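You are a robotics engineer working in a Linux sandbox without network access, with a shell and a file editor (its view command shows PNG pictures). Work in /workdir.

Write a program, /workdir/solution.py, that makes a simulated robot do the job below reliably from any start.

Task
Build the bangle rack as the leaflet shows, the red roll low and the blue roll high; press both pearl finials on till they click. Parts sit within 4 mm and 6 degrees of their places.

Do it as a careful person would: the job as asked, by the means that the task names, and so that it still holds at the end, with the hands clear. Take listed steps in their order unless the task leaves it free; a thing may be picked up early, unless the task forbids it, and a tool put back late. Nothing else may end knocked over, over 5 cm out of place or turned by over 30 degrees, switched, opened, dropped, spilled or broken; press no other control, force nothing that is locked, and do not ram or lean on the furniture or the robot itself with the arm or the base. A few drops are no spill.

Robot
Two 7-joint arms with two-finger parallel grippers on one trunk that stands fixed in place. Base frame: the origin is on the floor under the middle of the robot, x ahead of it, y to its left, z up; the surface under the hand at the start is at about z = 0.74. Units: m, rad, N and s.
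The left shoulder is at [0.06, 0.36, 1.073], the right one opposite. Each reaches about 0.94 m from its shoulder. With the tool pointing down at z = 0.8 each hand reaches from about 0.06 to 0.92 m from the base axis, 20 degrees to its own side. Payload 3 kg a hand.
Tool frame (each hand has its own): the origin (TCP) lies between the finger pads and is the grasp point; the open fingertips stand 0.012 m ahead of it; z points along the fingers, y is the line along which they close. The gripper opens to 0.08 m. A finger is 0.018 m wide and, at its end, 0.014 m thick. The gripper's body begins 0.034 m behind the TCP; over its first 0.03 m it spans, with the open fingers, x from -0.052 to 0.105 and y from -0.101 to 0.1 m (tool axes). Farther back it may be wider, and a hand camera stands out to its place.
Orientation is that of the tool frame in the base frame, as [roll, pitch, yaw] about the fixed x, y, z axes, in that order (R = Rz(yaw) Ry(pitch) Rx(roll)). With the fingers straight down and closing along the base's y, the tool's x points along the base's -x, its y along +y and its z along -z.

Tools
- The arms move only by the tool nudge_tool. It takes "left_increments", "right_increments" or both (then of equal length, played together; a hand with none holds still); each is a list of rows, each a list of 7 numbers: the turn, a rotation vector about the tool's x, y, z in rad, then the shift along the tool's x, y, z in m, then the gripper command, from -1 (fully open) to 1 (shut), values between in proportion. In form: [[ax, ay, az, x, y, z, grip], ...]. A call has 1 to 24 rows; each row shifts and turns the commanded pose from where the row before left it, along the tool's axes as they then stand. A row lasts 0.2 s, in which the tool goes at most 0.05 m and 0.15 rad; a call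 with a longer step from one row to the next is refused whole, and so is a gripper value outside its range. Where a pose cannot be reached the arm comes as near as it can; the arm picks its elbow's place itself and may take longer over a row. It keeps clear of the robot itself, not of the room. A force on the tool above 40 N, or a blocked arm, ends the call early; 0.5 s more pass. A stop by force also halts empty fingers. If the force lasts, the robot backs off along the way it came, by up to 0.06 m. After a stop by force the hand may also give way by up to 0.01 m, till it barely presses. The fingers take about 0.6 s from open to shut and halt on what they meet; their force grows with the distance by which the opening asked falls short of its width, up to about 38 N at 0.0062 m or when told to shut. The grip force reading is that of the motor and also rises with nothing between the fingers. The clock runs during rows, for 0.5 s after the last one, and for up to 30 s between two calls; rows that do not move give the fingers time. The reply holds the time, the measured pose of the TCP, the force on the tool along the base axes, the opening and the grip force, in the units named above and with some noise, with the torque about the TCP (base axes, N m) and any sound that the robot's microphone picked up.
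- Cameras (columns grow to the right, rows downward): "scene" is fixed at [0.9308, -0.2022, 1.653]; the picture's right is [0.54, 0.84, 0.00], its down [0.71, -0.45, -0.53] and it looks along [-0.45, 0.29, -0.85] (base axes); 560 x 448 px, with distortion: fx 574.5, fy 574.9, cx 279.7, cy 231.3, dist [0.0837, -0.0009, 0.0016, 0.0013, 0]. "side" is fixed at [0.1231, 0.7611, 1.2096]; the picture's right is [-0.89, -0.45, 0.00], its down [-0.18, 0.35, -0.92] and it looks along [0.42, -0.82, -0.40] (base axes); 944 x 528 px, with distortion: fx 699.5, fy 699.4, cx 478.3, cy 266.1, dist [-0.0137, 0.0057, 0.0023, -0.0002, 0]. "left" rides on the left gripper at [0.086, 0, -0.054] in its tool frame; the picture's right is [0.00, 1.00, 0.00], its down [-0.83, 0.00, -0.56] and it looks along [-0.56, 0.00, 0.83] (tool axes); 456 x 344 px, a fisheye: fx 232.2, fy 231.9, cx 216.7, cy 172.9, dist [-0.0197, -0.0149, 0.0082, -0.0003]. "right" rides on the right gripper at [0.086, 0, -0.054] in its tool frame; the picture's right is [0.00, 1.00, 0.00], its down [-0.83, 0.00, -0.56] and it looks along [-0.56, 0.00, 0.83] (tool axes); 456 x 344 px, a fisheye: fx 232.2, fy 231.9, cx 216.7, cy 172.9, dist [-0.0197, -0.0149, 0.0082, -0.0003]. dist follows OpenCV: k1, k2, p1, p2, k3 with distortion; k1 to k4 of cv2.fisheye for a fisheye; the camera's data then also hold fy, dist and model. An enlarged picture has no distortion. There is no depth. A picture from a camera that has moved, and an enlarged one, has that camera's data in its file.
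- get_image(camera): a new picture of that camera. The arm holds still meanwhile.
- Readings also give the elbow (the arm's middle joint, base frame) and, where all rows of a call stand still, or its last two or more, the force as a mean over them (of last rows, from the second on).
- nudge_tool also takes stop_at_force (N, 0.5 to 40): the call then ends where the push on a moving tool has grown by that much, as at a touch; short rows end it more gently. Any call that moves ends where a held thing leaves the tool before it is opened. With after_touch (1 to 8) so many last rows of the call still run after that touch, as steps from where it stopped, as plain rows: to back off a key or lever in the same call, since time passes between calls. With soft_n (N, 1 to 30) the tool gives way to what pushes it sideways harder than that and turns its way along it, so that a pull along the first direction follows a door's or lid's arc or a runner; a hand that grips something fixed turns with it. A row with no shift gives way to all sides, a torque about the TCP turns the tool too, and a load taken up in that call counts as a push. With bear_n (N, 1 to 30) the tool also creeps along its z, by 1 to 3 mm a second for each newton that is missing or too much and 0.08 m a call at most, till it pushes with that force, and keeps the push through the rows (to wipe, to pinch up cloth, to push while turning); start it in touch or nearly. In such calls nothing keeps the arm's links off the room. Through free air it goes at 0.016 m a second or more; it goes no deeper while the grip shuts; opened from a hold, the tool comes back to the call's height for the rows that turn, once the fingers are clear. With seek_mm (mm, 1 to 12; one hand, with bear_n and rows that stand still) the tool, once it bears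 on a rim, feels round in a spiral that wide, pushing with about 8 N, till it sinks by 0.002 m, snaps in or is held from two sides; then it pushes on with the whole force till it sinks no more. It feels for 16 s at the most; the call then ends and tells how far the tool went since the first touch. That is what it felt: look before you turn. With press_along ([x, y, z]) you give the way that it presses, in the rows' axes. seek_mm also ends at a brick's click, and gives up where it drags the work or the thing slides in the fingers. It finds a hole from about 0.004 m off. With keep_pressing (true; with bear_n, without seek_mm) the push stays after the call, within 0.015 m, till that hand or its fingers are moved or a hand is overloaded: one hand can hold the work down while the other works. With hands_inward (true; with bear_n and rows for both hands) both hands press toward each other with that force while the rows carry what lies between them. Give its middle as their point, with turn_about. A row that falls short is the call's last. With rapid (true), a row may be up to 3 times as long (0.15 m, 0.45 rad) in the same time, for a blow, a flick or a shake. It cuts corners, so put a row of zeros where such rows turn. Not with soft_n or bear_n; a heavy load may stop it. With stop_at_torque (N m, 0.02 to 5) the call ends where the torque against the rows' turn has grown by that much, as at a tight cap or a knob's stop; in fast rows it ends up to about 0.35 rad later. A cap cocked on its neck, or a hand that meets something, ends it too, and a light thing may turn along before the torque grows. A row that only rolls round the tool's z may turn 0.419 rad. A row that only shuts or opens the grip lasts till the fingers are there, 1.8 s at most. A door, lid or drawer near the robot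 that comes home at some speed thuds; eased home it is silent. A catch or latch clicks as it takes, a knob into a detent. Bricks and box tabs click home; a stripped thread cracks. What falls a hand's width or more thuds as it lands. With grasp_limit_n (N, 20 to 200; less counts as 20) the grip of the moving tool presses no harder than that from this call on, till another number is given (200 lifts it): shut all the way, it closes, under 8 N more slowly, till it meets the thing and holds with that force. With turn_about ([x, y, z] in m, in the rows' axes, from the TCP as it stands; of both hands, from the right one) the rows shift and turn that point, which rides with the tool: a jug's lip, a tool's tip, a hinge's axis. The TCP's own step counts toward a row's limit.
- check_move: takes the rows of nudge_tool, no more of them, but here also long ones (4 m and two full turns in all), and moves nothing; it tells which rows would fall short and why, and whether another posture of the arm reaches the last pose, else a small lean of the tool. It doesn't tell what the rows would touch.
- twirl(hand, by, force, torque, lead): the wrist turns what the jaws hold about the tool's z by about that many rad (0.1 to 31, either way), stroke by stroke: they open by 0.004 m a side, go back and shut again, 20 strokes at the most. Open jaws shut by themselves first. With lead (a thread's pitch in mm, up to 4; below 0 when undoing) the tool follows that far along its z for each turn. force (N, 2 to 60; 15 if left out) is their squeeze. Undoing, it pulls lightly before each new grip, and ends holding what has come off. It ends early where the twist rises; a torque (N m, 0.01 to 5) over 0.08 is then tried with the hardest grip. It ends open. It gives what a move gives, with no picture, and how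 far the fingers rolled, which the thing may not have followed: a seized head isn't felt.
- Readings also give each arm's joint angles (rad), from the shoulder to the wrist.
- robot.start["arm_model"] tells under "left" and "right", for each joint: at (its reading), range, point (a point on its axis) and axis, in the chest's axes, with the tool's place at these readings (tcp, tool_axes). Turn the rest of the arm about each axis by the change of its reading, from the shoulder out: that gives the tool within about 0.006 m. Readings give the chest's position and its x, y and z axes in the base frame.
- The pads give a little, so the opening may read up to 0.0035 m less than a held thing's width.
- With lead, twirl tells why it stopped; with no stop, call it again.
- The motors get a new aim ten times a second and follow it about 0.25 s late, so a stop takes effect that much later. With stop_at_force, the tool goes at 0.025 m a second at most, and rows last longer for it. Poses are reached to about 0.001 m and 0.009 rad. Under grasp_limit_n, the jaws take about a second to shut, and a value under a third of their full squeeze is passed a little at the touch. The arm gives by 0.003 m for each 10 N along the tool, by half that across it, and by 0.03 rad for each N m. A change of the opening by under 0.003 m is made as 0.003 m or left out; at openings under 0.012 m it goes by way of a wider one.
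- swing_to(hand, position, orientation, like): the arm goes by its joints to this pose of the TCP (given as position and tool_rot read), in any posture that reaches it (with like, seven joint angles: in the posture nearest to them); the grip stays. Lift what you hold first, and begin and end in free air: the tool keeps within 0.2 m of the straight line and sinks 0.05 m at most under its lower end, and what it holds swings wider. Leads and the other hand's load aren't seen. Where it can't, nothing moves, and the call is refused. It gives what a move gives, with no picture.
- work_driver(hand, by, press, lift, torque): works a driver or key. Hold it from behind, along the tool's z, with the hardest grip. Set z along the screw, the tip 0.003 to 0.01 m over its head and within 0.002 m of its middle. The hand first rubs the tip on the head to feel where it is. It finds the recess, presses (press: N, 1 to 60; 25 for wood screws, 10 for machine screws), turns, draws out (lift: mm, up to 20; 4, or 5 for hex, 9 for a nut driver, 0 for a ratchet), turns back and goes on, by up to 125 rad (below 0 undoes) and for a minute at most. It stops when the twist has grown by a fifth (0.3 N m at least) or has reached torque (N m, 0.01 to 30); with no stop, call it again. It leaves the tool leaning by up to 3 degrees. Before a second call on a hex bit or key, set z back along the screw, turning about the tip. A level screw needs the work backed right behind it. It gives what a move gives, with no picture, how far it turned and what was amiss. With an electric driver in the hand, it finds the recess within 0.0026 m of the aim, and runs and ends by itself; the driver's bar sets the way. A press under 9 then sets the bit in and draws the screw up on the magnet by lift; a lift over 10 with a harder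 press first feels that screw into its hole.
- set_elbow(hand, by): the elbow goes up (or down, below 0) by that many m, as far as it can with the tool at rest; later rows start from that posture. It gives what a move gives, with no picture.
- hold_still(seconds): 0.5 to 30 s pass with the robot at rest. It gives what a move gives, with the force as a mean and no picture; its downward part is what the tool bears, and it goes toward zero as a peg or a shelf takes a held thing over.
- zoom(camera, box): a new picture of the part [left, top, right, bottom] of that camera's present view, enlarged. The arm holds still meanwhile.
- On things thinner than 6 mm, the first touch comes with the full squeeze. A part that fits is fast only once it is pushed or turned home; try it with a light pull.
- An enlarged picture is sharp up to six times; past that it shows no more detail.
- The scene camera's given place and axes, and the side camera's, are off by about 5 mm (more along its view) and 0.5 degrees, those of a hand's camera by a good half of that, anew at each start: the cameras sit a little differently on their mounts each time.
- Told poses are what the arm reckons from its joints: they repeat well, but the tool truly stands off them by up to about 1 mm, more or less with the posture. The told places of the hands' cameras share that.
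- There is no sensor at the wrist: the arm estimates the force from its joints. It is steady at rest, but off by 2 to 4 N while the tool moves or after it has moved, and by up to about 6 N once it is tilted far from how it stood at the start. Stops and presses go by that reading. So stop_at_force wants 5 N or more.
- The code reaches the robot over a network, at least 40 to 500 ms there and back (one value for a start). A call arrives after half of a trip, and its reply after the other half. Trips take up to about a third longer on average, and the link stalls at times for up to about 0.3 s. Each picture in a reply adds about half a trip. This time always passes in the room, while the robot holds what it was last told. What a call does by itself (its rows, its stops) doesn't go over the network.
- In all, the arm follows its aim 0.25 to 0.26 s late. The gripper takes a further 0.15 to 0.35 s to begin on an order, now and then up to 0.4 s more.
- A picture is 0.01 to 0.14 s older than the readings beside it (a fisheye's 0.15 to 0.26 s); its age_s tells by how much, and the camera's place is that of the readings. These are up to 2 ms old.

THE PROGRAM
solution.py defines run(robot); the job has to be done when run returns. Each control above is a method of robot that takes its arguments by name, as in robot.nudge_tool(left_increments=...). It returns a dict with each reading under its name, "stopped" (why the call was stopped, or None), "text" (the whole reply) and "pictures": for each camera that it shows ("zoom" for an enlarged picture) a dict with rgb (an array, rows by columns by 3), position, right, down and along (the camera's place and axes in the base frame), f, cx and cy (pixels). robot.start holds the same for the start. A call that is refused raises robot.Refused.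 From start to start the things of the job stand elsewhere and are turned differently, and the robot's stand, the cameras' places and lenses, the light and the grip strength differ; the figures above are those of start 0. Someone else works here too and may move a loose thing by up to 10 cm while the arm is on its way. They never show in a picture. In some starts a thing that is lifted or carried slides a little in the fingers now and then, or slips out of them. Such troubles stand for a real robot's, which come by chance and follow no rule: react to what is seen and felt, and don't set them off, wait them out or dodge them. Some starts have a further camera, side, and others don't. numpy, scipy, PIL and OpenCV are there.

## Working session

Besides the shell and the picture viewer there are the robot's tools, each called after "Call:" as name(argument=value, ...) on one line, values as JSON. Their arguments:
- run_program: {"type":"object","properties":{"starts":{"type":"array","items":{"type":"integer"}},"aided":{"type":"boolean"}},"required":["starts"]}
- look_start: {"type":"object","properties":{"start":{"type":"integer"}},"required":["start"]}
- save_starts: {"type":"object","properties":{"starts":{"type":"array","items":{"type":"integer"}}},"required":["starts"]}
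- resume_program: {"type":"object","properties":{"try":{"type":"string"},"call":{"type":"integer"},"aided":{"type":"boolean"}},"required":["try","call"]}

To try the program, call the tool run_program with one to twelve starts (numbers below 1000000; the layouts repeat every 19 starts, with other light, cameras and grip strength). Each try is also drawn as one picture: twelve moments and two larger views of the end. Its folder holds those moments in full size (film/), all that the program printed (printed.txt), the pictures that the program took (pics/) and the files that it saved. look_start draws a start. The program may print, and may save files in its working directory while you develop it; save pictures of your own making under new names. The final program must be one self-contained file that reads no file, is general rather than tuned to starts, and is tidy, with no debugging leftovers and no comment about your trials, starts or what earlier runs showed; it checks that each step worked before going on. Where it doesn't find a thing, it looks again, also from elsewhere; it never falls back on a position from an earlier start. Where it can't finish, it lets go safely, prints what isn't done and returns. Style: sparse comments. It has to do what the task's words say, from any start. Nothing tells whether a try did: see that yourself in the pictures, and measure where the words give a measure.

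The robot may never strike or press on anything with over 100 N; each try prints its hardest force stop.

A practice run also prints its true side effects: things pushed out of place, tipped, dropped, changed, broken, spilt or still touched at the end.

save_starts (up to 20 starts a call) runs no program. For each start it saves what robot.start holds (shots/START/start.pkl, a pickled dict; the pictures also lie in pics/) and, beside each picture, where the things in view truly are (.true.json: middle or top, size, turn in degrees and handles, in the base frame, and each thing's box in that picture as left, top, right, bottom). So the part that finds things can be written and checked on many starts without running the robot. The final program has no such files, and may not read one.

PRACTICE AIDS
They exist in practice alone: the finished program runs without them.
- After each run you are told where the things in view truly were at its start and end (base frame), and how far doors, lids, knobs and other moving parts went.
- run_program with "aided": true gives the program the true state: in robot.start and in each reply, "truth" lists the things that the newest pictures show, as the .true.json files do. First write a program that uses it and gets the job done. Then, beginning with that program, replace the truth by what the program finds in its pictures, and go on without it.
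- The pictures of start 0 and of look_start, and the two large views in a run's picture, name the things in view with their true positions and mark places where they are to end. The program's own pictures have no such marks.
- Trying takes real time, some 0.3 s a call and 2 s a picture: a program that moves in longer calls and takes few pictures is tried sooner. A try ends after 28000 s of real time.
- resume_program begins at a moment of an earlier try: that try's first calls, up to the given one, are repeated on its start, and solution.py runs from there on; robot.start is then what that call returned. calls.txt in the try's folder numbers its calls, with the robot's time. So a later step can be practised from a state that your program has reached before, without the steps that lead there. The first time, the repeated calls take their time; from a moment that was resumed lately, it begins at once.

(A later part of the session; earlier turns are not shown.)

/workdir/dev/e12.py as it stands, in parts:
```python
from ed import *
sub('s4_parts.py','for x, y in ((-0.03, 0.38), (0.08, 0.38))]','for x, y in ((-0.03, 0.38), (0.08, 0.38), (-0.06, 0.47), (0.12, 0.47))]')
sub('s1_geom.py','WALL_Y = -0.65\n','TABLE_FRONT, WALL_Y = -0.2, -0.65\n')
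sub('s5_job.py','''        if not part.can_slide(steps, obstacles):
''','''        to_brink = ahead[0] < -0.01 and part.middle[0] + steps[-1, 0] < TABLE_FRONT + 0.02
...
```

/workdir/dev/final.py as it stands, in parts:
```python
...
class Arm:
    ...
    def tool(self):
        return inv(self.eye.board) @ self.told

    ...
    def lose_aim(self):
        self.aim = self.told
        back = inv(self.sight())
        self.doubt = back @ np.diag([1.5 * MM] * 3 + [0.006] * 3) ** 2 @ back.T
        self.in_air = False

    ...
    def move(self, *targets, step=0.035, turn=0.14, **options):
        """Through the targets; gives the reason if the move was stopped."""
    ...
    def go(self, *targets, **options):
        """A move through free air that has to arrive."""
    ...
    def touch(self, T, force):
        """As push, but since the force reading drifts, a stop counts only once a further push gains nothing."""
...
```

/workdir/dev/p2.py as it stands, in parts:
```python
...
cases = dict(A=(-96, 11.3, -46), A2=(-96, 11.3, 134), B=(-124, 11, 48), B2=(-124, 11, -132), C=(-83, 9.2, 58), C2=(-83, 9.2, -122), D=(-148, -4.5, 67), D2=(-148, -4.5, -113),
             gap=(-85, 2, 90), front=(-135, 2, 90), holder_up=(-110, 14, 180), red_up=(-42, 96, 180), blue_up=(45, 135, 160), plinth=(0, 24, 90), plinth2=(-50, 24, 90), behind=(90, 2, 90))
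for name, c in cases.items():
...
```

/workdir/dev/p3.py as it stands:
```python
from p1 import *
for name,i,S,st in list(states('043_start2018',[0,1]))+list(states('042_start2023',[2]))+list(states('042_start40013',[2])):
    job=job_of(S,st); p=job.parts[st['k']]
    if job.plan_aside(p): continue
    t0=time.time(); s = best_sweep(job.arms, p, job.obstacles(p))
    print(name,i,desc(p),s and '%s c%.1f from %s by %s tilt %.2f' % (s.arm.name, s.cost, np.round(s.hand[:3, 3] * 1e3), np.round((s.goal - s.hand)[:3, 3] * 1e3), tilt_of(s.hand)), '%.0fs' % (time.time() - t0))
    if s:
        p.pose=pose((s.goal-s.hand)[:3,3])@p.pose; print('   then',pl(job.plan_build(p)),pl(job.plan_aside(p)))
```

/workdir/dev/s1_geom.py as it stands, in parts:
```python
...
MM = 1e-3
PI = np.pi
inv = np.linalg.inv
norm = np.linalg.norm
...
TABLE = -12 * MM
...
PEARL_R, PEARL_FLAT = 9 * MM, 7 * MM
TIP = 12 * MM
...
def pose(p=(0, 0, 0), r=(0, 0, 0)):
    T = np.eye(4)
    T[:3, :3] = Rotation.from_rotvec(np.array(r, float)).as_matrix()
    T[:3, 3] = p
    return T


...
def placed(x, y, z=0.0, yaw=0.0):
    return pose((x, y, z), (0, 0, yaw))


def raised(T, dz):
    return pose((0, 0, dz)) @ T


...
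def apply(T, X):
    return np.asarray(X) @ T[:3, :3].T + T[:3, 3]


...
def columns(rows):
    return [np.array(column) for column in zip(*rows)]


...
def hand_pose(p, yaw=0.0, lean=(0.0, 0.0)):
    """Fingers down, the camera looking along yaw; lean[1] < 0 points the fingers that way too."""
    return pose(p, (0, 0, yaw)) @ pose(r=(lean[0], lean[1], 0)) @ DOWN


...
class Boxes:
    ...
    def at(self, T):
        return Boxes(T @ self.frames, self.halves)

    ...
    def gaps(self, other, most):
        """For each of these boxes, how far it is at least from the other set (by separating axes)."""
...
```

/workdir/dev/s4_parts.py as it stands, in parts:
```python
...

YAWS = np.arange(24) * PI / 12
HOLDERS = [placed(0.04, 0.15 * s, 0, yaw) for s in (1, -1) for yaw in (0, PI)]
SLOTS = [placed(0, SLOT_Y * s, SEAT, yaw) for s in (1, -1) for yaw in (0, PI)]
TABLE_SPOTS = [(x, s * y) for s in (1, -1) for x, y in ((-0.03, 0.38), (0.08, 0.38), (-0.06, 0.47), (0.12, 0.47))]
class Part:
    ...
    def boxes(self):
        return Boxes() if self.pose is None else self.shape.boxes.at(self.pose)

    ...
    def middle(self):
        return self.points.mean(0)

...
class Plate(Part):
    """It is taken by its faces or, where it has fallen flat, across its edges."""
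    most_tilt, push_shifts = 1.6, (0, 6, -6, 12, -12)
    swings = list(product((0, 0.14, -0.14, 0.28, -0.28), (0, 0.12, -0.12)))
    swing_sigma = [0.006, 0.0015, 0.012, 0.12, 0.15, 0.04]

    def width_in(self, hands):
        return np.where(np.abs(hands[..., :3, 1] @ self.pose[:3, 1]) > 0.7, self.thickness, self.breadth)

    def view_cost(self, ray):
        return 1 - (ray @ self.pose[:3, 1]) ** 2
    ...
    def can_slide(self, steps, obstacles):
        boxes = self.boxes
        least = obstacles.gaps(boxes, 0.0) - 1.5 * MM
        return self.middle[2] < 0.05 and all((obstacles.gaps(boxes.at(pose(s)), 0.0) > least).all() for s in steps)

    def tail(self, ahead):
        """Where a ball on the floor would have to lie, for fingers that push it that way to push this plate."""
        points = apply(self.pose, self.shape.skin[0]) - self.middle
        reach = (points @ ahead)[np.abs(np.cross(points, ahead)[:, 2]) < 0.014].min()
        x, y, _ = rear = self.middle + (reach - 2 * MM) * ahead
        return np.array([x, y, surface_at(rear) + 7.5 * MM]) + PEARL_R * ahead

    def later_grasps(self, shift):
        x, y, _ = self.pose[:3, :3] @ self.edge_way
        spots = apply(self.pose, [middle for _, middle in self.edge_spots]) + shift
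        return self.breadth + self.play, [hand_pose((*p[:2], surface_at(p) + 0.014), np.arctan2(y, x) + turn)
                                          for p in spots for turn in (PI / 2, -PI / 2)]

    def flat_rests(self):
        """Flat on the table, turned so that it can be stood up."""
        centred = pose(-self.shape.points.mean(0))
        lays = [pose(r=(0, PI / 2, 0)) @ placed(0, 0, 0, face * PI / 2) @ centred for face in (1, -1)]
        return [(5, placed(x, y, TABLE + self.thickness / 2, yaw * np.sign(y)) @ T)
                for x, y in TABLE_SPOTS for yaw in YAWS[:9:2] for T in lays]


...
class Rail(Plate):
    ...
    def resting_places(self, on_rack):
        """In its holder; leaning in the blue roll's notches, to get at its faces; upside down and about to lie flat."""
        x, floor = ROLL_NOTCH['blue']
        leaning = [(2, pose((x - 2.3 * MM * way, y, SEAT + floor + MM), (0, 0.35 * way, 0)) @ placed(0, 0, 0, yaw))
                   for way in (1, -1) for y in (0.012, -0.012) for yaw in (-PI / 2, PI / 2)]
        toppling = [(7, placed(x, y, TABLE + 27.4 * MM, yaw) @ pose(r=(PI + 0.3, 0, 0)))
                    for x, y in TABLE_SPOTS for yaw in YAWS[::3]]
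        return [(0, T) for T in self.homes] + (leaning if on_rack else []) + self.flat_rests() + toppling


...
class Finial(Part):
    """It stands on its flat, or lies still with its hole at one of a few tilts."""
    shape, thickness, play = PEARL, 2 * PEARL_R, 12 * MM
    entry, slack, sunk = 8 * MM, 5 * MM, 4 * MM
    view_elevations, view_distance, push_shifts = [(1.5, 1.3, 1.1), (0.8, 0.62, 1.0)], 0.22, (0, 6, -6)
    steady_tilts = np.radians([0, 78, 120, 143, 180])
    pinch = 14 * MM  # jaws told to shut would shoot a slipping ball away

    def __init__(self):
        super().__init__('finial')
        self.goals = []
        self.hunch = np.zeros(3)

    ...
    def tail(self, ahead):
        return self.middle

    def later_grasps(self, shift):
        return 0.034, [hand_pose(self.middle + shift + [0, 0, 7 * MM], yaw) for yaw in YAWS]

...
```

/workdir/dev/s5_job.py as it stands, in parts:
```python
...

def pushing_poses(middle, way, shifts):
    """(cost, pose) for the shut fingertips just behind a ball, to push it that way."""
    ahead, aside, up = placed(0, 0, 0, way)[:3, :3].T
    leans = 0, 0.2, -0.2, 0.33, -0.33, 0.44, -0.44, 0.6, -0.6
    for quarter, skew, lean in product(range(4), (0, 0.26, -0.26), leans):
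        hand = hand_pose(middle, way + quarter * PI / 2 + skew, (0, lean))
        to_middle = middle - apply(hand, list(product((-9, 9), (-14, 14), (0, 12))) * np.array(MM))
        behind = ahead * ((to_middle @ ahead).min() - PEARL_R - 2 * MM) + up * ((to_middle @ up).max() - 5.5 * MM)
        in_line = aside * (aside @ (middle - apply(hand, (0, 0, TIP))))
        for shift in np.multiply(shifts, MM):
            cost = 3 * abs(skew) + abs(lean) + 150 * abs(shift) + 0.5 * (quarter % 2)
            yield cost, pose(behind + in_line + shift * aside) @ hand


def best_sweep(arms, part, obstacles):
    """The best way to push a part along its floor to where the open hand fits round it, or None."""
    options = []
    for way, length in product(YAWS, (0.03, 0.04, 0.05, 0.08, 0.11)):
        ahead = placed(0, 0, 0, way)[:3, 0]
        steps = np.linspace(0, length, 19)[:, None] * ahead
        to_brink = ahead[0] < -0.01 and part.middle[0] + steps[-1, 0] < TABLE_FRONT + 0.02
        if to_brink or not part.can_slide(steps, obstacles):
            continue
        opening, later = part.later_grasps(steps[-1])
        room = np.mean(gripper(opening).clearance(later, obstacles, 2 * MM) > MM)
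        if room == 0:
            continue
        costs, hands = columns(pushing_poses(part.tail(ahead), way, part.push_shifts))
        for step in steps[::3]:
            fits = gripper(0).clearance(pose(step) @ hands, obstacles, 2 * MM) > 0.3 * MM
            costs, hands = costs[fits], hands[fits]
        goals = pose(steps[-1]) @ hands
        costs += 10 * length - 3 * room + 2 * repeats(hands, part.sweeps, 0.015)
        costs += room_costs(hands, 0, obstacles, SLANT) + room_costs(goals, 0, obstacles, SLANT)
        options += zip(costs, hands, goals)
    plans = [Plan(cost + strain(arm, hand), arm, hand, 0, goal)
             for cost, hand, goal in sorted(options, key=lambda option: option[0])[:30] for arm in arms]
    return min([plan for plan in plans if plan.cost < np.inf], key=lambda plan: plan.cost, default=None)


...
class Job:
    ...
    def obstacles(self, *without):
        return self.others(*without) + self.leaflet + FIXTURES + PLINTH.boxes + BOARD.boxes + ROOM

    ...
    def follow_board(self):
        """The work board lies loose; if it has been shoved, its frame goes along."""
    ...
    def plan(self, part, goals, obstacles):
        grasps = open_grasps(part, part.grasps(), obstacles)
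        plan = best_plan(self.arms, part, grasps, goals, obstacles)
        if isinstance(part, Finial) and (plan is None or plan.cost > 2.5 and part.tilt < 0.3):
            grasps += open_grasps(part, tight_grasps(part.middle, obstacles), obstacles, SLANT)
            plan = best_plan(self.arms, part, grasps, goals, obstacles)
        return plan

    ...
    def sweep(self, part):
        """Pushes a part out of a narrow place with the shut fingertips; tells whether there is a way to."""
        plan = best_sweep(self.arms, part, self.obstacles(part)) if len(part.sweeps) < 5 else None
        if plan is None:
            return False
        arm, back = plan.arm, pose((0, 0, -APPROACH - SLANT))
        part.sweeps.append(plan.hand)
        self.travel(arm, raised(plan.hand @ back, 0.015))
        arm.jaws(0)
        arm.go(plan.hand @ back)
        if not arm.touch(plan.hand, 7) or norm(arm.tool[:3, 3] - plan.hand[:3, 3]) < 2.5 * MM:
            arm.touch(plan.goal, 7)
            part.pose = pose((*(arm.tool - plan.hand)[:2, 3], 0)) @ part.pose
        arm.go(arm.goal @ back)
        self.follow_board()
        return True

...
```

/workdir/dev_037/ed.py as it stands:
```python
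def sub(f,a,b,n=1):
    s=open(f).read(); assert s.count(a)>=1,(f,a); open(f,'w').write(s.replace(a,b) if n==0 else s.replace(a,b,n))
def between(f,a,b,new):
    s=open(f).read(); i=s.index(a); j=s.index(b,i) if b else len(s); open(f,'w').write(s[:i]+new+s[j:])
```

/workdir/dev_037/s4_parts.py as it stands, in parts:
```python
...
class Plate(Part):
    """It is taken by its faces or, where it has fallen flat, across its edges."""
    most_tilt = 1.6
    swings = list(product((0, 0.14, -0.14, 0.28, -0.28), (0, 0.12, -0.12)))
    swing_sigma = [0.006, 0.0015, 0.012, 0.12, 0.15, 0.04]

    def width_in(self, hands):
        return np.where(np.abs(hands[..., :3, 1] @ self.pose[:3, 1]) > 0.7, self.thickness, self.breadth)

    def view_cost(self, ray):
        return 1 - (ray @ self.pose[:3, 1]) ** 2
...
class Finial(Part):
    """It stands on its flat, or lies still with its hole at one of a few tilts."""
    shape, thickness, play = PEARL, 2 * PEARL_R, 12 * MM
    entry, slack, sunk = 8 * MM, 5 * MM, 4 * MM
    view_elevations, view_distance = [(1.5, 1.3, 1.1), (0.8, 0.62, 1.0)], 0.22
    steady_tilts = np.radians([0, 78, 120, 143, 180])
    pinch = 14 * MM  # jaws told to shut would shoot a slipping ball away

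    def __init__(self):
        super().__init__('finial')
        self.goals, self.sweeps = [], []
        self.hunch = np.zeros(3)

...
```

```bash
cd /workdir/dev; cat > e13.py <<'EOF'
from ed import *
f='s4_parts.py'
between(f,'''    def tail(self, ahead):
        """Where a ball''','''    def later_grasps(self, shift):
        x, y, _''','''    def sweeping_poses(self, way):
        """(cost, pose) for the shut fingertips on its upper face, to drag it."""
        up = self.pose[:3, 1] * np.sign(self.pose[2, 1])
        spots = [self.middle, *apply(self.pose, [middle for _, middle in self.edge_spots])]
        for p, quarter, lean in product(spots, range(4), (0, 0.25, -0.25)):
            hand = hand_pose(p, np.arctan2(self.pose[1, 0], self.pose[0, 0]) + quarter * PI / 2, (0, lean))
            depth = self.thickness / 2 - ((apply(hand, SHUT_TIPS) - p) @ up).min()
            yield 25 * norm(p - self.middle) + 2 * abs(lean), raised(hand, depth / up[2])

''')
sub(f,'''        return self.middle[2] < 0.05 and all((obstacles.gaps(boxes.at(pose(s)), 0.0) > least).all() for s in steps)
''','''        lies = self.middle[2] < 0.05 and abs(self.pose[2, 1]) > 0.6
        return lies and all((obstacles.gaps(boxes.at(pose(step)), 0.0) > least).all() for step in steps)
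''')
sub(f,'''    def tail(self, ahead):
        return self.middle
''','''    def sweeping_poses(self, way):
        """(cost, pose) for the shut fingertips just behind it, to push it that way."""
        ahead, aside, up = placed(0, 0, 0, way)[:3, :3].T
        leans = 0, 0.2, -0.2, 0.33, -0.33, 0.44, -0.44, 0.6, -0.6
        for quarter, skew, lean in product(range(4), (0, 0.26, -0.26), leans):
            hand = hand_pose(self.middle, way + quarter * PI / 2 + skew, (0, lean))
            to_middle = self.middle - apply(hand, SHUT_TIPS)
            behind = ahead * ((to_middle @ ahead).min() - PEARL_R - 2 * MM) + up * ((to_middle @ up).max() - 5.5 * MM)
            in_line = aside * (aside @ (self.middle - apply(hand, (0, 0, TIP))))
            for shift in (0, 6 * MM, -6 * MM):
                cost = 3 * abs(skew) + abs(lean) + 150 * abs(shift) + 0.5 * (quarter % 2)
                yield cost, pose(behind + in_line + shift * aside) @ hand
''')
sub(f,'most_tilt, push_shifts = 1.6, (0, 6, -6, 12, -12)','most_tilt = 1.6')
sub(f,'view_elevations, view_distance, push_shifts = [(1.5, 1.3, 1.1), (0.8, 0.62, 1.0)], 0.22, (0, 6, -6)','view_elevations, view_distance = [(1.5, 1.3, 1.1), (0.8, 0.62, 1.0)], 0.22')
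sub(f,'''YAWS = np.arange(24) * PI / 12
''','''YAWS = np.arange(24) * PI / 12
SHUT_TIPS = np.array(list(product((-9, 9), (-14, 14), (0, 12)))) * MM
''')
sub(f,'return [(5, placed(x, y, TABLE + self.thickness','return [(8, placed(x, y, TABLE + self.thickness')
sub(f,'for yaw in YAWS[:9:2] for T in lays','for yaw in np.radians([0, 60, 90, 120]) for T in lays')
sub(f,'toppling = [(7, ','toppling = [(10, ')
f='s5_job.py'
between(f,'def pushing_poses(','def best_sweep(','')
sub(f,'columns(pushing_poses(part.tail(ahead), way, part.push_shifts))','columns(part.sweeping_poses(way))')
sub(f,'''        if not arm.touch(plan.hand, 7) or norm(arm.tool[:3, 3] - plan.hand[:3, 3]) < 2.5 * MM:
            arm.touch(plan.goal, 7)
            part.pose = pose((*(arm.tool - plan.hand)[:2, 3], 0)) @ part.pose
''','''        if isinstance(part, Plate):
            arm.touch(raised(plan.hand, -0.004), 5)
            arm.move(pose((plan.goal - plan.hand)[:3, 3]) @ arm.goal, step=0.004, bear_n=7)
            arm.lose_aim()
        elif not arm.touch(plan.hand, 7) or norm(arm.tool[:3, 3] - plan.hand[:3, 3]) < 2.5 * MM:
            arm.touch(plan.goal, 7)
        part.pose = pose((*(arm.tool - plan.hand)[:2, 3], 0)) @ part.pose
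''')
sub(f,'"""Pushes a part out of a narrow place with the shut fingertips; tells whether there is a way to."""','"""Slides a part out of a narrow place with the shut fingertips; tells whether there is a way to."""')
sub(f,'The best way to push a part along','The best way to slide a part along')
EOF
python3 e13.py; sed -i "s/behind=(90, 2, 90))/behind=(93, 2, 90), edge=(-154.2, -10, 90))/" p2.py; python3 p2.py C C2 D gap edge behind; grep -n "def sweep(" -A22 s5_job.py
```

```text
C gap -3.4 | build None | aside None None | sweep None 0s
C2 gap -3.4 | build None | aside None None | sweep None 0s
D gap -3.0 | build None | aside None None | sweep right c-2.6 from [-148.   -0.   16.] by [-30.   0.   0.] tilt 0.00 1s
gap gap -4.0 | build None | aside None None | sweep right c0.9 from [-85.  -0.  18.] by [ 0. 40.  0.] tilt 0.25 1s
behind gap -0.0 | build None | aside None None | sweep right c-1.3 from [93. -0. 16.] by [ 39. -10.   0.] tilt 0.00 2s
edge gap -0.0 | build None | aside None None | sweep right c-2.6 from [-154.   -0.    4.] by [-26.  15.   0.] tilt 0.00 1s
[('left end', array([ 9., 76., 73.])), ('right end', array([  8., -75.,  73.])), ('tie rail', array([-154.,   -0.,  -10.])), ('red roll', array([-54., 357.,   5.])), ('blue roll', array([ -65., -247.,   17.])), ('finial', array([-125., -152.,    8.])), ('finial', array([ 123., -177.,    7.]))]
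605:    def sweep(self, part):
606-        """Slides a part out of a narrow place with the shut fingertips; tells whether there is a way to."""
607-        plan = best_sweep(self.arms, part, self.obstacles(part)) if len(part.sweeps) < 5 else None
608-        if plan is None:
609-            return False
610-        arm, back = plan.arm, pose((0, 0, -APPROACH - SLANT))
611-        part.sweeps.append(plan.hand)
612-        self.travel(arm, raised(plan.hand @ back, 0.015))
613-        arm.jaws(0)
614-        arm.go(plan.hand @ back)
615-        if isinstance(part, Plate):
616-            arm.touch(raised(plan.hand, -0.004), 5)
617-            arm.move(pose((plan.goal - plan.hand)[:3, 3]) @ arm.goal, step=0.004, bear_n=7)
618-            arm.lose_aim()
619-        elif not arm.touch(plan.hand, 7) or norm(arm.tool[:3, 3] - plan.hand[:3, 3]) < 2.5 * MM:
620-            arm.touch(plan.goal, 7)
621-        part.pose = pose((*(arm.tool - plan.hand)[:2, 3], 0)) @ part.pose
622-        arm.go(arm.goal @ back)
623-        self.follow_board()
624-        return True
625-
626-    def set_aside(self, part, make_room=True):
627-        plan = self.plan_aside(part)
```

```bash
cd /workdir/dev; cat > e14.py <<'EOF'
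from ed import *
f='s5_job.py'
between(f,'''        if isinstance(part, Plate):
            arm.touch(raised(plan.hand, -0.004), 5)''','''        arm.go(arm.goal @ back)
        self.follow_board()''','''        if not arm.touch(plan.hand, 7) or norm(arm.tool[:3, 3] - plan.hand[:3, 3]) < 2.5 * MM:
            if isinstance(part, Plate):
                arm.move(plan.goal @ inv(plan.hand) @ arm.goal, step=0.003, bear_n=7)
                arm.lose_aim()
            else:
                arm.touch(plan.goal, 7)
            part.pose = pose((*(arm.tool - plan.hand)[:2, 3], 0)) @ part.pose
''')
f='s4_parts.py'
sub(f,'''        for p, quarter, lean in product(spots, range(4), (0, 0.25, -0.25)):
''','''        aside = self.pose[:3, :3] @ self.edge_way * 6 * MM
        for p, quarter, lean in product([p + k * aside for p in spots for k in (0, 1, -1)], range(4), (0, 0.25, -0.25)):
''')
EOF
python3 e14.py; python3 p2.py C C2 D; python3 p3.py;  awk 'length>120' s[1-5]*_*.py; printf 'UPTO, KINDS, NDROP, SEED = 3, [2], 6, 1\nFRANGE = (0.3, 0.55)\n' > extra.py; cat only.py stress.py >> extra.py; sh mk.sh extra.py
```

```text
C gap -3.4 | build None | aside None None | sweep right c0.6 from [-88.  12.  29.] by [ -0. -40.   0.] tilt 0.00 1s
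C2 gap -3.4 | build None | aside None None | sweep right c0.6 from [-88.  12.  29.] by [ -0. -40.   0.] tilt 0.00 1s
D gap -3.0 | build None | aside None None | sweep right c-2.6 from [-148.   -0.   16.] by [-30.   0.   0.] tilt 0.00 1s
[('left end', array([ 9., 76., 73.])), ('right end', array([  8., -75.,  73.])), ('tie rail', array([-148.,   -0.,   -4.])), ('red roll', array([-54., 357.,   5.])), ('blue roll', array([ -65., -247.,   17.])), ('finial', array([-125., -152.,    8.])), ('finial', array([ 123., -177.,    7.]))]
042_start2023 5 c [-148.   -7.   -1.] tilt 113 long-slope 2 right c-1.0 from [-148.   -7.   20.] by [-30.   0.   0.] tilt 0.00 6s
   then None right c15.8 tilt 0.45 w44 to [  87. -368.  -10.] t90
042_start40013 5 c [-83.  -1.  10.] tilt 122 long-slope 0 right c0.3 from [-88.  -1.  30.] by [  0. -30.   0.] tilt 0.00 1s
   then None None
```

Call:
run_program(starts=[2023,2008,40013,2021,2004,2011], aided=true)

```text
start 2023: the program ran to its end; ended at 865 s after 548 calls; force stops 5, the hardest at 40 N; side effects: none; picture: runs/045_start2023/film.png
truly, at the start (base frame, m): rack end middle [0.583, 0.19, 0.822], turned -90.0 degrees; rack end middle [0.573, -0.11, 0.822], turned 90.0 degrees; tie rail middle [0.428, 0.04, 0.766], turned -90.0 degrees; bangle roll middle [0.626, 0.418, 0.755], turned -61.0 degrees; bangle roll middle [0.649, 0.036, 0.767], turned -88.0 degrees; pearl finial middle [0.407, -0.092, 0.76], turned -138.0 degrees; pearl finial middle [0.531, -0.177, 0.76], turned 15.0 degrees; rack plinth middle [0.538, 0.04, 0.763], turned -90.0 degrees; grey work board middle [0.538, 0.04, 0.755], turned -90.0 degrees
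truly, at the end (base frame, m): rack end middle [0.543, 0.115, 0.826], turned -90.0 degrees; rack end middle [0.543, -0.035, 0.826], turned -90.0 degrees; tie rail middle [0.477, -0.429, 0.742], turned -30.0 degrees; bangle roll middle [0.626, 0.418, 0.755], turned -61.0 degrees; bangle roll middle [0.649, 0.036, 0.767], turned -88.0 degrees; pearl finial middle [0.407, -0.092, 0.76], turned -138.0 degrees; pearl finial middle [0.531, -0.177, 0.76], turned 15.0 degrees
drops {2: 4}; the right hand was stopped: stopped in ro | the right hand was stopped: stopped in ro | the right hand was stopped: stopped in ro | the right hand was stopped: stopped in ro | the right hand was stopped: stopped in ro | gave up after 6 tries |  tie rail, red roll, blue roll, finial, f

start 2008: the program ran to its end; ended at 2174 s after 1469 calls; force stops 0; side effects: none; picture: runs/045_start2008/film.png
truly, at the start (base frame, m): rack end middle [0.633, 0.09, 0.822], turned -90.0 degrees; rack end middle [0.623, -0.21, 0.822], turned 90.0 degrees; tie rail middle [0.478, -0.06, 0.766], turned -90.0 degrees; bangle roll middle [0.573, 0.136, 0.767], turned 167.0 degrees; bangle roll middle [0.532, -0.26, 0.767], turned -169.0 degrees; pearl finial middle [0.706, -0.032, 0.76], turned 39.0 degrees; pearl finial middle [0.655, -0.337, 0.76], turned 154.0 degrees; rack plinth middle [0.588, -0.06, 0.763], turned -90.0 degrees; grey work board middle [0.588, -0.06, 0.755], turned -90.0 degrees
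truly, at the end (base frame, m): rack end middle [0.593, 0.015, 0.826], turned -90.0 degrees; rack end middle [0.593, -0.135, 0.826], turned -90.0 degrees; tie rail middle [0.588, -0.06, 0.855], turned 90.0 degrees; bangle roll middle [0.573, 0.136, 0.767], turned 167.0 degrees; bangle roll middle [0.532, -0.26, 0.767], turned -169.0 degrees; pearl finial middle [0.706, -0.032, 0.76], turned 39.0 degrees; pearl finial middle [0.655, -0.337, 0.76], turned 154.0 degrees
drops {2: 6}; the tie rail does not get into its place | the tie rail does not get into its place |  red roll, blue roll, finial, finial

start 40013: the program ran to its end; ended at 756 s after 500 calls; force stops 5, the hardest at 40 N; side effects: none; picture: runs/045_start40013/film.png
truly, at the start (base frame, m): rack end middle [0.533, 0.19, 0.822], turned -90.0 degrees; rack end middle [0.523, -0.11, 0.822], turned 90.0 degrees; tie rail middle [0.378, 0.04, 0.766], turned -90.0 degrees; bangle roll middle [0.421, 0.317, 0.767], turned -5.0 degrees; bangle roll middle [0.382, -0.181, 0.767], turned 115.0 degrees; pearl finial middle [0.653, 0.193, 0.748], turned 116.0 degrees; pearl finial middle [0.424, 0.226, 0.76], turned 80.0 degrees; bangle rack leaflet middle [0.759, -0.032, 0.873], turned -89.0 degrees; rack plinth middle [0.488, 0.04, 0.763], turned -90.0 degrees; grey work board middle [0.488, 0.04, 0.755], turned -90.0 degrees
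truly, at the end (base frame, m): rack end middle [0.493, 0.115, 0.826], turned -90.0 degrees; rack end middle [0.493, -0.035, 0.826], turned -90.0 degrees; tie rail middle [0.428, -0.429, 0.742], turned 180.0 degrees; bangle roll middle [0.421, 0.317, 0.767], turned -5.0 degrees; bangle roll middle [0.382, -0.181, 0.767], turned 115.0 degrees; pearl finial middle [0.653, 0.193, 0.748], turned 116.0 degrees; pearl finial middle [0.424, 0.226, 0.76], turned 80.0 degrees
drops {2: 3}; the right hand was stopped: stopped in ro | the right hand was stopped: stopped in ro | the right hand was stopped: stopped in ro | the right hand was stopped: stopped in ro | the right hand was stopped: stopped in ro | gave up after 6 tries |  tie rail, red roll, blue roll, finial, f

start 2021: the program ran to its end; ended at 1047 s after 659 calls; force stops 5, the hardest at 40 N; side effects: none; picture: runs/045_start2021/film.png
truly, at the start (base frame, m): rack end middle [0.533, 0.19, 0.822], turned -90.0 degrees; rack end middle [0.523, -0.11, 0.822], turned 90.0 degrees; tie rail middle [0.378, 0.04, 0.766], turned -90.0 degrees; bangle roll middle [0.433, 0.398, 0.756], turned -109.0 degrees; bangle roll middle [0.424, -0.206, 0.77], turned -161.0 degrees; pearl finial middle [0.364, -0.113, 0.76], turned 97.0 degrees; pearl finial middle [0.612, -0.136, 0.76], turned -108.0 degrees; rack plinth middle [0.488, 0.04, 0.763], turned -90.0 degrees; grey work board middle [0.488, 0.04, 0.755], turned -90.0 degrees; bangle rack leaflet middle [0.781, 0.081, 0.873], turned -88.0 degrees
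truly, at the end (base frame, m): rack end middle [0.493, 0.115, 0.826], turned -90.0 degrees; rack end middle [0.493, -0.035, 0.826], turned -90.0 degrees; tie rail middle [0.427, -0.429, 0.742], turned -30.0 degrees; bangle roll middle [0.434, 0.398, 0.756], turned -109.0 degrees; bangle roll middle [0.424, -0.206, 0.77], turned -161.0 degrees; pearl finial middle [0.364, -0.113, 0.76], turned 97.0 degrees; pearl finial middle [0.612, -0.136, 0.76], turned -108.0 degrees
drops {2: 5}; the way to t | the right hand was stopped: stopped in ro | the right hand was stopped: stopped in ro | the right hand was stopped: stopped in ro | the right hand was stopped: stopped in ro | the right hand was stopped: stopped in ro | gave up after 6 tries |  tie rail, red roll, blue roll, finial, f

start 2004: the program ran to its end; ended at 1789 s after 1052 calls; force stops 5, the hardest at 51 N; side effects: none; picture: runs/045_start2004/film.png
truly, at the start (base frame, m): rack end middle [0.583, 0.19, 0.822], turned -90.0 degrees; rack end middle [0.573, -0.11, 0.822], turned 90.0 degrees; tie rail middle [0.428, 0.04, 0.766], turned -90.0 degrees; bangle roll middle [0.626, 0.418, 0.755], turned -61.0 degrees; bangle roll middle [0.649, 0.036, 0.767], turned -88.0 degrees; pearl finial middle [0.407, -0.092, 0.76], turned -138.0 degrees; pearl finial middle [0.531, -0.177, 0.76], turned 15.0 degrees; rack plinth middle [0.538, 0.04, 0.763], turned -90.0 degrees; grey work board middle [0.538, 0.04, 0.755], turned -90.0 degrees; bangle rack leaflet middle [0.826, 0.092, 0.873], turned -97.0 degrees
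truly, at the end (base frame, m): rack end middle [0.473, -0.429, 0.744], turned 139.0 degrees; rack end middle [0.503, 0.008, 0.83], turned -114.0 degrees; tie rail middle [0.544, 0.04, 0.779], turned -44.0 degrees; bangle roll middle [0.626, 0.418, 0.755], turned -61.0 degrees; bangle roll middle [0.651, 0.037, 0.767], turned -102.0 degrees; pearl finial middle [0.382, -0.031, 0.76], turned -152.0 degrees; pearl finial middle [0.483, -0.142, 0.76], turned 1.0 degrees; rack plinth middle [0.527, 0.082, 0.769], turned -114.0 degrees
drops {2: 2};  reach its aim | the left end does not go into its place | the right hand was stopped: stopped in ro | the right hand was stopped: stopped in ro | gave up after 6 tries | the right hand was stopped: stopped in ro | the right hand was stopped: stopped in ro |  left end, tie rail, red roll, blue roll,

start 2011: the program ran to its end; ended at 636 s after 410 calls; force stops 5, the hardest at 67 N; side effects: none; picture: runs/045_start2011/film.png
truly, at the start (base frame, m): rack end middle [0.583, 0.19, 0.822], turned -90.0 degrees; rack end middle [0.573, -0.11, 0.822], turned 90.0 degrees; tie rail middle [0.428, 0.04, 0.766], turned -90.0 degrees; bangle roll middle [0.568, 0.267, 0.771], turned -169.0 degrees; bangle roll middle [0.466, -0.229, 0.767], turned 160.0 degrees; pearl finial middle [0.546, 0.331, 0.748], turned -104.0 degrees; pearl finial middle [0.605, 0.164, 0.76], turned -94.0 degrees; rack plinth middle [0.538, 0.04, 0.763], turned -90.0 degrees; grey work board middle [0.538, 0.04, 0.755], turned -90.0 degrees; bangle rack leaflet middle [0.84, 0.095, 0.873], turned -93.0 degrees
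truly, at the end (base frame, m): rack end middle [0.55, 0.115, 0.838], turned -91.0 degrees; rack end middle [0.542, -0.035, 0.826], turned -90.0 degrees; tie rail middle [0.488, -0.431, 0.742], turned 90.0 degrees; bangle roll middle [0.568, 0.267, 0.771], turned -169.0 degrees; bangle roll middle [0.466, -0.229, 0.767], turned 160.0 degrees; pearl finial middle [0.546, 0.331, 0.748], turned -104.0 degrees; pearl finial middle [0.605, 0.164, 0.76], turned -94.0 degrees
drops {2: 3}; the right hand was stopped: stopped in ro | the right hand was stopped: stopped in ro | the right hand was stopped: stopped in ro | the right hand was stopped: stopped in ro | the right hand was stopped: stopped in ro | gave up after 6 tries |  tie rail, red roll, blue roll, finial, f
```

```bash
cd /workdir; for s in 2023 2004 2011; do echo == $s; grep -E "FORCED|>>|take |sweep|study True tie|stopped|in_the_way|ELBOW|out of reach" runs/045_start$s/notes.txt | grep -v TOUCH | cut -c1-230 | awk '/study/{l=$0;next}{if(l)print l; l=""; print}' | tail -n +5 | head -48; done
```

```text
== 2023
>> trouble: FORCED DROP tie rail f0.37 at [-88. -12. 163.]
#219 t327 study True tie rail L47 sh 0.85 est [-105.9   -0.4   14.4] err [ 0.1 -0.4  0.4] yaw -90.0 tilt 90 off 144.2
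#233 t360 sweep True tie rail L48 sh 0.95 est [-113.4   28.2   14.4] err [-0.4  1.2  0.4] yaw -90.0 tilt 90 cpu5.8
#242 t372 study True tie rail L50 sh 0.85 est [-113.    26.4   14.6] err [ 0.  -0.6  0.6] yaw -90.0 tilt 90 off 152.3
#242 take tie rail right c6.18 hand [-112.8  -23.6   21.2    1.6    0.     0.4] w0.044 to [40. 12.] t20
#271 t415 study True tie rail L56 sh 0.81 est [ 45.5  11.7 135.5] err [ 0.5 -0.3  0.5] yaw -90.0 tilt 30 off 62.7 cpu1.6
#271 take tie rail right c0.62 hand [ 46.5  -0.3 137.3   1.6   0.5   0. ] w0.020 to [0. 0.] t0
>> trouble: FORCED DROP tie rail f0.41 at [ 10.  -9. 187.]
#303 t466 study True tie rail L63 sh 0.87 est [ -1.8   8.2 119.4] err [0.2 0.2 0.4] yaw -89.0 tilt 90 off 35.8
#303 take tie rail right c8.01 hand [ -1.9   8.3 125.9  -1.6   0.    0.4] w0.044 to [ 40. -12.] t20
#338 t533 study True tie rail L71 sh 0.86 est [ 45.5 -12.3 135.8] err [ 0.5 -0.3  0.8] yaw 90.0 tilt 30 off 63.0 cpu8.1
#338 take tie rail right c0.62 hand [ 46.5 -24.3 137.6   1.6   0.5   0. ] w0.020 to [0. 0.] t0
>> trouble: FORCED DROP tie rail f0.34 at [  9. -15. 187.]
#369 t581 study True tie rail L78 sh 0.86 est [  8.1  -6.9 124.2] err [0.1 0.1 0.2] yaw 90.0 tilt 131 off 49.0 cpu2.8
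#369 take tie rail right c11.71 hand [  1.1  -6.9 132.3   1.6  -0.7   0. ] w0.044 to [  87. -368.] t90
#401 t630 study True tie rail L84 sh 0.85 est [  81.1 -378.8   -9.5] err [0.1 0.2 0.5] yaw 150.0 tilt 90 off 456.9
#401 take tie rail right c10.43 hand [  81.2 -378.7    3.7   -0.5   -0.     0.4] w0.044 to [ 40. -12.] t20
#431 t679 study True tie rail L90 sh 0.75 est [ 45.2 -11.5 135.6] err [0.2 0.5 0.6] yaw -90.0 tilt 30 off 62.5 cpu2.9
#431 take tie rail left c0.62 hand [ 46.1   0.5 137.3  -1.6  -0.5  -0. ] w0.020 to [0. 0.] t0
>> trouble: FORCED DROP tie rail f0.43 at [  9.   9. 187.]
#464 t730 study True tie rail L97 sh 0.86 est [ -1.9  -4.6 119.9] err [ 0.1 -0.6  0.9] yaw -95.0 tilt 90 off 37.7
#464 take tie rail right c11.78 hand [ -1.9  -4.6 132.4   1.5  -0.   -0.3] w0.044 to [ -23. -368.] t90
#496 t782 study True tie rail L103 sh 0.86 est [ -29.8 -379.6   -9.5] err [ 0.2 -0.6  0.5] yaw -30.0 tilt 90 off 472.1
#496 take tie rail right c11.36 hand [ -29.7 -379.5    3.8   -0.5   -0.     0.4] w0.044 to [ -53. -458.] t90
   #522 nudge_tool ['stopped in row 2 (right hand): the force on the tool passed its limit at 40 N (the readings are from after the stop); the commanded pose is now the measured one']
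>> trouble: the right hand was stopped: stopped in row 2 (right hand): the force on the tool passed its limit at 40 N (the readings are from after the stop); the commanded pose is now the measured one
   #528 nudge_tool ['stopped in row 2 (right hand): the force on the tool passed its limit at 40 N (the readings are from after the stop); the commanded pose is now the measured one']
>> trouble: the right hand was stopped: stopped in row 2 (right hand): the force on the tool passed its limit at 40 N (the readings are from after the stop); the commanded pose is now the measured one
   #534 nudge_tool ['stopped in row 2 (right hand): the force on the tool passed its limit at 40 N (the readings are from after the stop); the commanded pose is now the measured one']
>> trouble: the right hand was stopped: stopped in row 2 (right hand): the force on the tool passed its limit at 40 N (the readings are from after the stop); the commanded pose is now the measured one
   #540 nudge_tool ['stopped in row 2 (right hand): the force on the tool passed its limit at 40 N (the readings are from after the stop); the commanded pose is now the measured one']
>> trouble: the right hand was stopped: stopped in row 2 (right hand): the force on the tool passed its limit at 40 N (the readings are from after the stop); the commanded pose is now the measured one
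   #546 nudge_tool ['stopped in row 2 (right hand): the force on the tool passed its limit at 40 N (the readings are from after the stop); the commanded pose is now the measured one']
>> trouble: the right hand was stopped: stopped in row 2 (right hand): the force on the tool passed its limit at 40 N (the readings are from after the stop); the commanded pose is now the measured one
>> stopped: gave up after 6 tries
>> not done: tie rail, red roll, blue roll, finial, finial
== 2004
>> trouble: FORCED DROP tie rail f0.47 at [-66. -12. 164.]
#228 t374 study True tie rail L48 sh 0.86 est [-92.4  -0.3  10.6] err [-0.4 -0.3  1.6] yaw -90.0 tilt 123 off 143.1 cpu5.3
#228 take tie rail right c16.16 hand [-93.9  -0.3  27.6   1.6  -0.5  -0. ] w0.040 to [ -30. -380.] t163
#263 t434 study True tie rail L54 sh 0.82 est [  90.2 -379.    -9.3] err [-0.8 -1.   0.7] yaw -90.0 tilt 90 off 407.7 cpu2.9
#263 take tie rail right c6.96 hand [  90.3 -379.     4.    -1.6   -0.     0.4] w0.044 to [ 40. -12.] t20
#294 t489 study True tie rail L60 sh 0.78 est [ 45.5 -12.1 136.8] err [-0.5 -0.1  0.8] yaw 90.0 tilt 21 off 61.9 cpu2.9
#294 take tie rail left c0.60 hand [ 46.2  -0.1 138.7  -1.6  -0.4   0. ] w0.020 to [0. 0.] t0
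>> trouble: FORCED DROP tie rail f0.51 at [  0.  12. 171.]
#327 t540 study True tie rail L67 sh 0.85 est [ -2.   -6.9 120.5] err [ 0.  -0.9  1.5] yaw 85.0 tilt 90 off 39.1
#327 take tie rail right c8.03 hand [ -2.   -6.9 127.    4.6   0.    0.4] w0.044 to [ 40. -12.] t20
   #344 nudge_tool ['stopped in row 1 (right hand): the force on the tool passed its limit at 46 N (the readings are from after the stop); the commanded pose is now the measured one']
>> trouble: the right hand was stopped: stopped in row 1 (right hand): the force on the tool passed its limit at 46 N (the readings are from after the stop); the commanded pose is now the measured one
#374 t647 study True tie rail L76 sh 0.83 est [ 6.5  0.9 28.1] err [ 0.5 -0.1  1.1] yaw -44.0 tilt 91 off 117.5
#374 t647 sweep False tie rail L76 sh 0.83 est [ 6.5  0.9 28.1] err [ 0.5 -0.1  1.1] yaw -44.0 tilt 91
#374 t647 in_the_way ['left end']
#392 take left end left c3.33 hand [112.9   3.9  36.   -1.5  -0.    0. ] w0.072 to [ 40. 150.] t0
>> trouble: the left end does not go into its place
   #493 nudge_tool ['the left tool went since the first touch: [0.0037, -0.0019, -0.0143]', 'stopped in row 2 (left hand): it sank and bears again, or is held from two sides; the commanded pose is now the measured one']
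#510 take left end right c4.39 hand [116.7 198.4  75.6   1.1   0.1  -0.4] w0.072 to [  40. -150.] t0
   #553 nudge_tool ['the right tool went since the first touch: [0.0012, -0.0015, -0.0176]', 'stopped in row 2 (right hand): it sank and bears again, or is held from two sides; the commanded pose is now the measured one']
#598 t1050 sweep True left end L129 sh 0.19 est [  65.  -248.6    7.4] err [-1.  -6.6  2.4] yaw 166.0 tilt 93 cpu4.2
#617 take left end right c6.46 hand [ 120.  -284.7    7.8   -1.3   -0.1    0.3] w0.072 to [  40. -150.] t0
ELBOW right [0.254, -0.605, 1.1659] [1.983, -1.208, -1.82, 2.419, 0.478, 0.403, -2.103]
ELBOW right [0.254, -0.605, 1.1659] [1.983, -1.208, -1.82, 2.419, 0.478, 0.403, -2.103]
ELBOW right [0.2609, -0.6038, 1.156] [2.007, -1.23, -1.864, 2.403, 0.478, 0.396, -2.145]
ELBOW right [0.2571, -0.6041, 1.162] [1.993, -1.215, -1.84, 2.414, 0.483, 0.4, -2.124]
ELBOW right [0.2571, -0.6041, 1.162] [1.993, -1.215, -1.84, 2.414, 0.483, 0.4, -2.124]
ELBOW right [0.26, -0.6061, 1.1522] [2.0, -1.244, -1.866, 2.402, 0.468, 0.403, -2.142]
ELBOW right [0.256, -0.607, 1.1581] [1.988, -1.229, -1.841, 2.412, 0.473, 0.407, -2.121]
ELBOW right [0.256, -0.607, 1.1581] [1.988, -1.229, -1.841, 2.412, 0.473, 0.407, -2.121]
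   #661 nudge_tool ['the right tool went since the first touch: [-0.0013, -0.0012, -0.0003]', 'the right forearm leant on something, up to 42 N', 'hardest press of base, trunk or arm so far: 39 N', 'stopped in row 2 (right hand): 
ELBOW right [0.258, -0.6081, 1.1501] [1.993, -1.25, -1.868, 2.405, 0.449, 0.403, -2.14]
ELBOW right [0.255, -0.609, 1.156] [1.981, -1.236, -1.841, 2.416, 0.454, 0.407, -2.119]
ELBOW right [0.255, -0.609, 1.156] [1.981, -1.236, -1.841, 2.416, 0.454, 0.407, -2.119]
   #670 nudge_tool ['the right forearm leant on something, up to 45 N', 'hardest press of base, trunk or arm so far: 45 N', 'stopped in row 4 (right hand): the arm was blocked (forearm on something outside); the commanded pose is 
   #672 nudge_tool ['the right tool went since the first touch: [-0.0005, 0.0001, -0.0001]', 'the right forearm leant on something, up to 43 N', 'hardest press of base, trunk or arm so far: 45 N', 'stopped in row 2 (right hand): t
ELBOW right [0.259, -0.6073, 1.1499] [1.997, -1.25, -1.868, 2.4, 0.435, 0.403, -2.131]
>> trouble: the left end does not go into its place
ELBOW right [0.249, -0.609, 1.1669] [1.96, -1.21, -1.801, 2.424, 0.447, 0.415, -2.077]
ELBOW right [0.254, -0.61, 1.154] [1.976, -1.246, -1.824, 2.419, 0.447, 0.398, -2.094]
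ELBOW right [0.254, -0.61, 1.154] [1.976, -1.246, -1.824, 2.419, 0.447, 0.398, -2.094]
   #683 nudge_tool ['the right forearm leant on something, up to 31 N', 'hardest press of base, trunk or arm so far: 45 N', 'stopped in row 2 (right hand): the arm was blocked (forearm on something outside); the commanded pose is 
#705 take left end right c11.01 hand [ -66.5 -265.2   19.     4.2   -0.1    0.3] w0.072 to [  40. -150.] t0
   #720 nudge_tool ['right hand out of reach, approached as far as the arm can: row 6 (row 6: joint 2, 7 at its end (1 is at the shoulder); short by 0.005 m and 0.07 rad)', 'hardest press of base, trunk or arm so far: 45 N']
   #722 nudge_tool ['right hand out of reach, approached as far as the arm can: row 1 (row 1: joint 2, 7 at its end (1 is at the shoulder); short by 0.008 m and 0.122 rad)', 'hardest press of base, trunk or arm so far: 45 N']
   #724 nudge_tool ['right hand out of reach, approached as far as the arm can: row 1 (row 1: joint 2, 7 at its end (1 is at the shoulder); short by 0.008 m and 0.122 rad)', 'hardest press of base, trunk or arm so far: 45 N']
>> trouble: the right hand does not reach its aim
   #729 nudge_tool ['right hand out of reach, approached as far as the arm can: row 2 (row 2: joint 2, 7 at its end (1 is at the shoulder); short by 0.007 m and 0.105 rad)', 'hardest press of base, trunk or arm so far: 45 N']
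== 2011
>> trouble: FORCED DROP tie rail f0.48 at [-66. -12. 164.]
#221 t332 study True tie rail L47 sh 0.82 est [-110.8    0.    14.7] err [0.2 0.  0.7] yaw -90.0 tilt 0 off 142.0
#221 take tie rail right c0.64 hand [-110.8  -12.    16.8    1.6    0.     0. ] w0.020 to [0. 0.] t0
>> trouble: FORCED DROP tie rail f0.41 at [-89. -10. 164.]
#258 t390 study True tie rail L54 sh 0.84 est [-96.5  -0.2  11. ] err [-0.5 -0.2 -0. ] yaw -90.0 tilt 132 off 148.5 cpu2.6
#258 take tie rail right c15.45 hand [-100.4   -0.2   25.3    1.6   -0.5   -0. ] w0.030 to [  80. -380.] t163
#294 t448 study True tie rail L60 sh 0.84 est [  87.9 -387.7   -9.4] err [-0.1  0.3  0.6] yaw -135.0 tilt 90 off 467.1 cpu2.9
#294 take tie rail right c7.42 hand [  88.1 -387.7    3.9    3.9   -0.     0.4] w0.044 to [ 40. -12.] t20
#328 t506 study True tie rail L67 sh 0.53 est [ 46.5 -12.1 135.6] err [1.5 0.9 0.6] yaw 90.0 tilt 30 off 65.2 cpu10.8
#328 take tie rail right c0.65 hand [ 47.6 -24.1 137.1   1.6   0.7  -0. ] w0.020 to [0. 0.] t0
>> trouble: FORCED DROP tie rail f0.39 at [ 14. -15. 188.]
#359 t555 study True tie rail L74 sh 0.81 est [  6.9 -13.6 134.3] err [-0.1 -0.6  0.3] yaw 86.0 tilt 159 off 73.6 cpu2.8
#359 take tie rail right c12.81 hand [  8.7 -26.5 140.4   1.5   0.3  -0.1] w0.020 to [ -60. -470.] t163
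   #389 nudge_tool ['stopped in row 2 (right hand): the force on the tool passed its limit at 40 N (the readings are from after the stop); the commanded pose is now the measured one']
>> trouble: the right hand was stopped: stopped in row 2 (right hand): the force on the tool passed its limit at 40 N (the readings are from after the stop); the commanded pose is now the measured one
   #395 nudge_tool ['stopped in row 3 (right hand): the force on the tool passed its limit at 67 N (the readings are from after the stop); the commanded pose is now the measured one']
>> trouble: the right hand was stopped: stopped in row 3 (right hand): the force on the tool passed its limit at 67 N (the readings are from after the stop); the commanded pose is now the measured one
   #396 nudge_tool ['stopped in row 1 (right hand): the force on the tool passed its limit at 40 N (the readings are from after the stop); the commanded pose is now the measured one']
>> trouble: the right hand was stopped: stopped in row 1 (right hand): the force on the tool passed its limit at 40 N (the readings are from after the stop); the commanded pose is now the measured one
   #402 nudge_tool ['stopped in row 2 (right hand): the force on the tool passed its limit at 40 N (the readings are from after the stop); the commanded pose is now the measured one']
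>> trouble: the right hand was stopped: stopped in row 2 (right hand): the force on the tool passed its limit at 40 N (the readings are from after the stop); the commanded pose is now the measured one
   #408 nudge_tool ['stopped in row 2 (right hand): the force on the tool passed its limit at 40 N (the readings are from after the stop); the commanded pose is now the measured one']
>> trouble: the right hand was stopped: stopped in row 2 (right hand): the force on the tool passed its limit at 40 N (the readings are from after the stop); the commanded pose is now the measured one
>> stopped: gave up after 6 tries
>> not done: tie rail, red roll, blue roll, finial, finial
```

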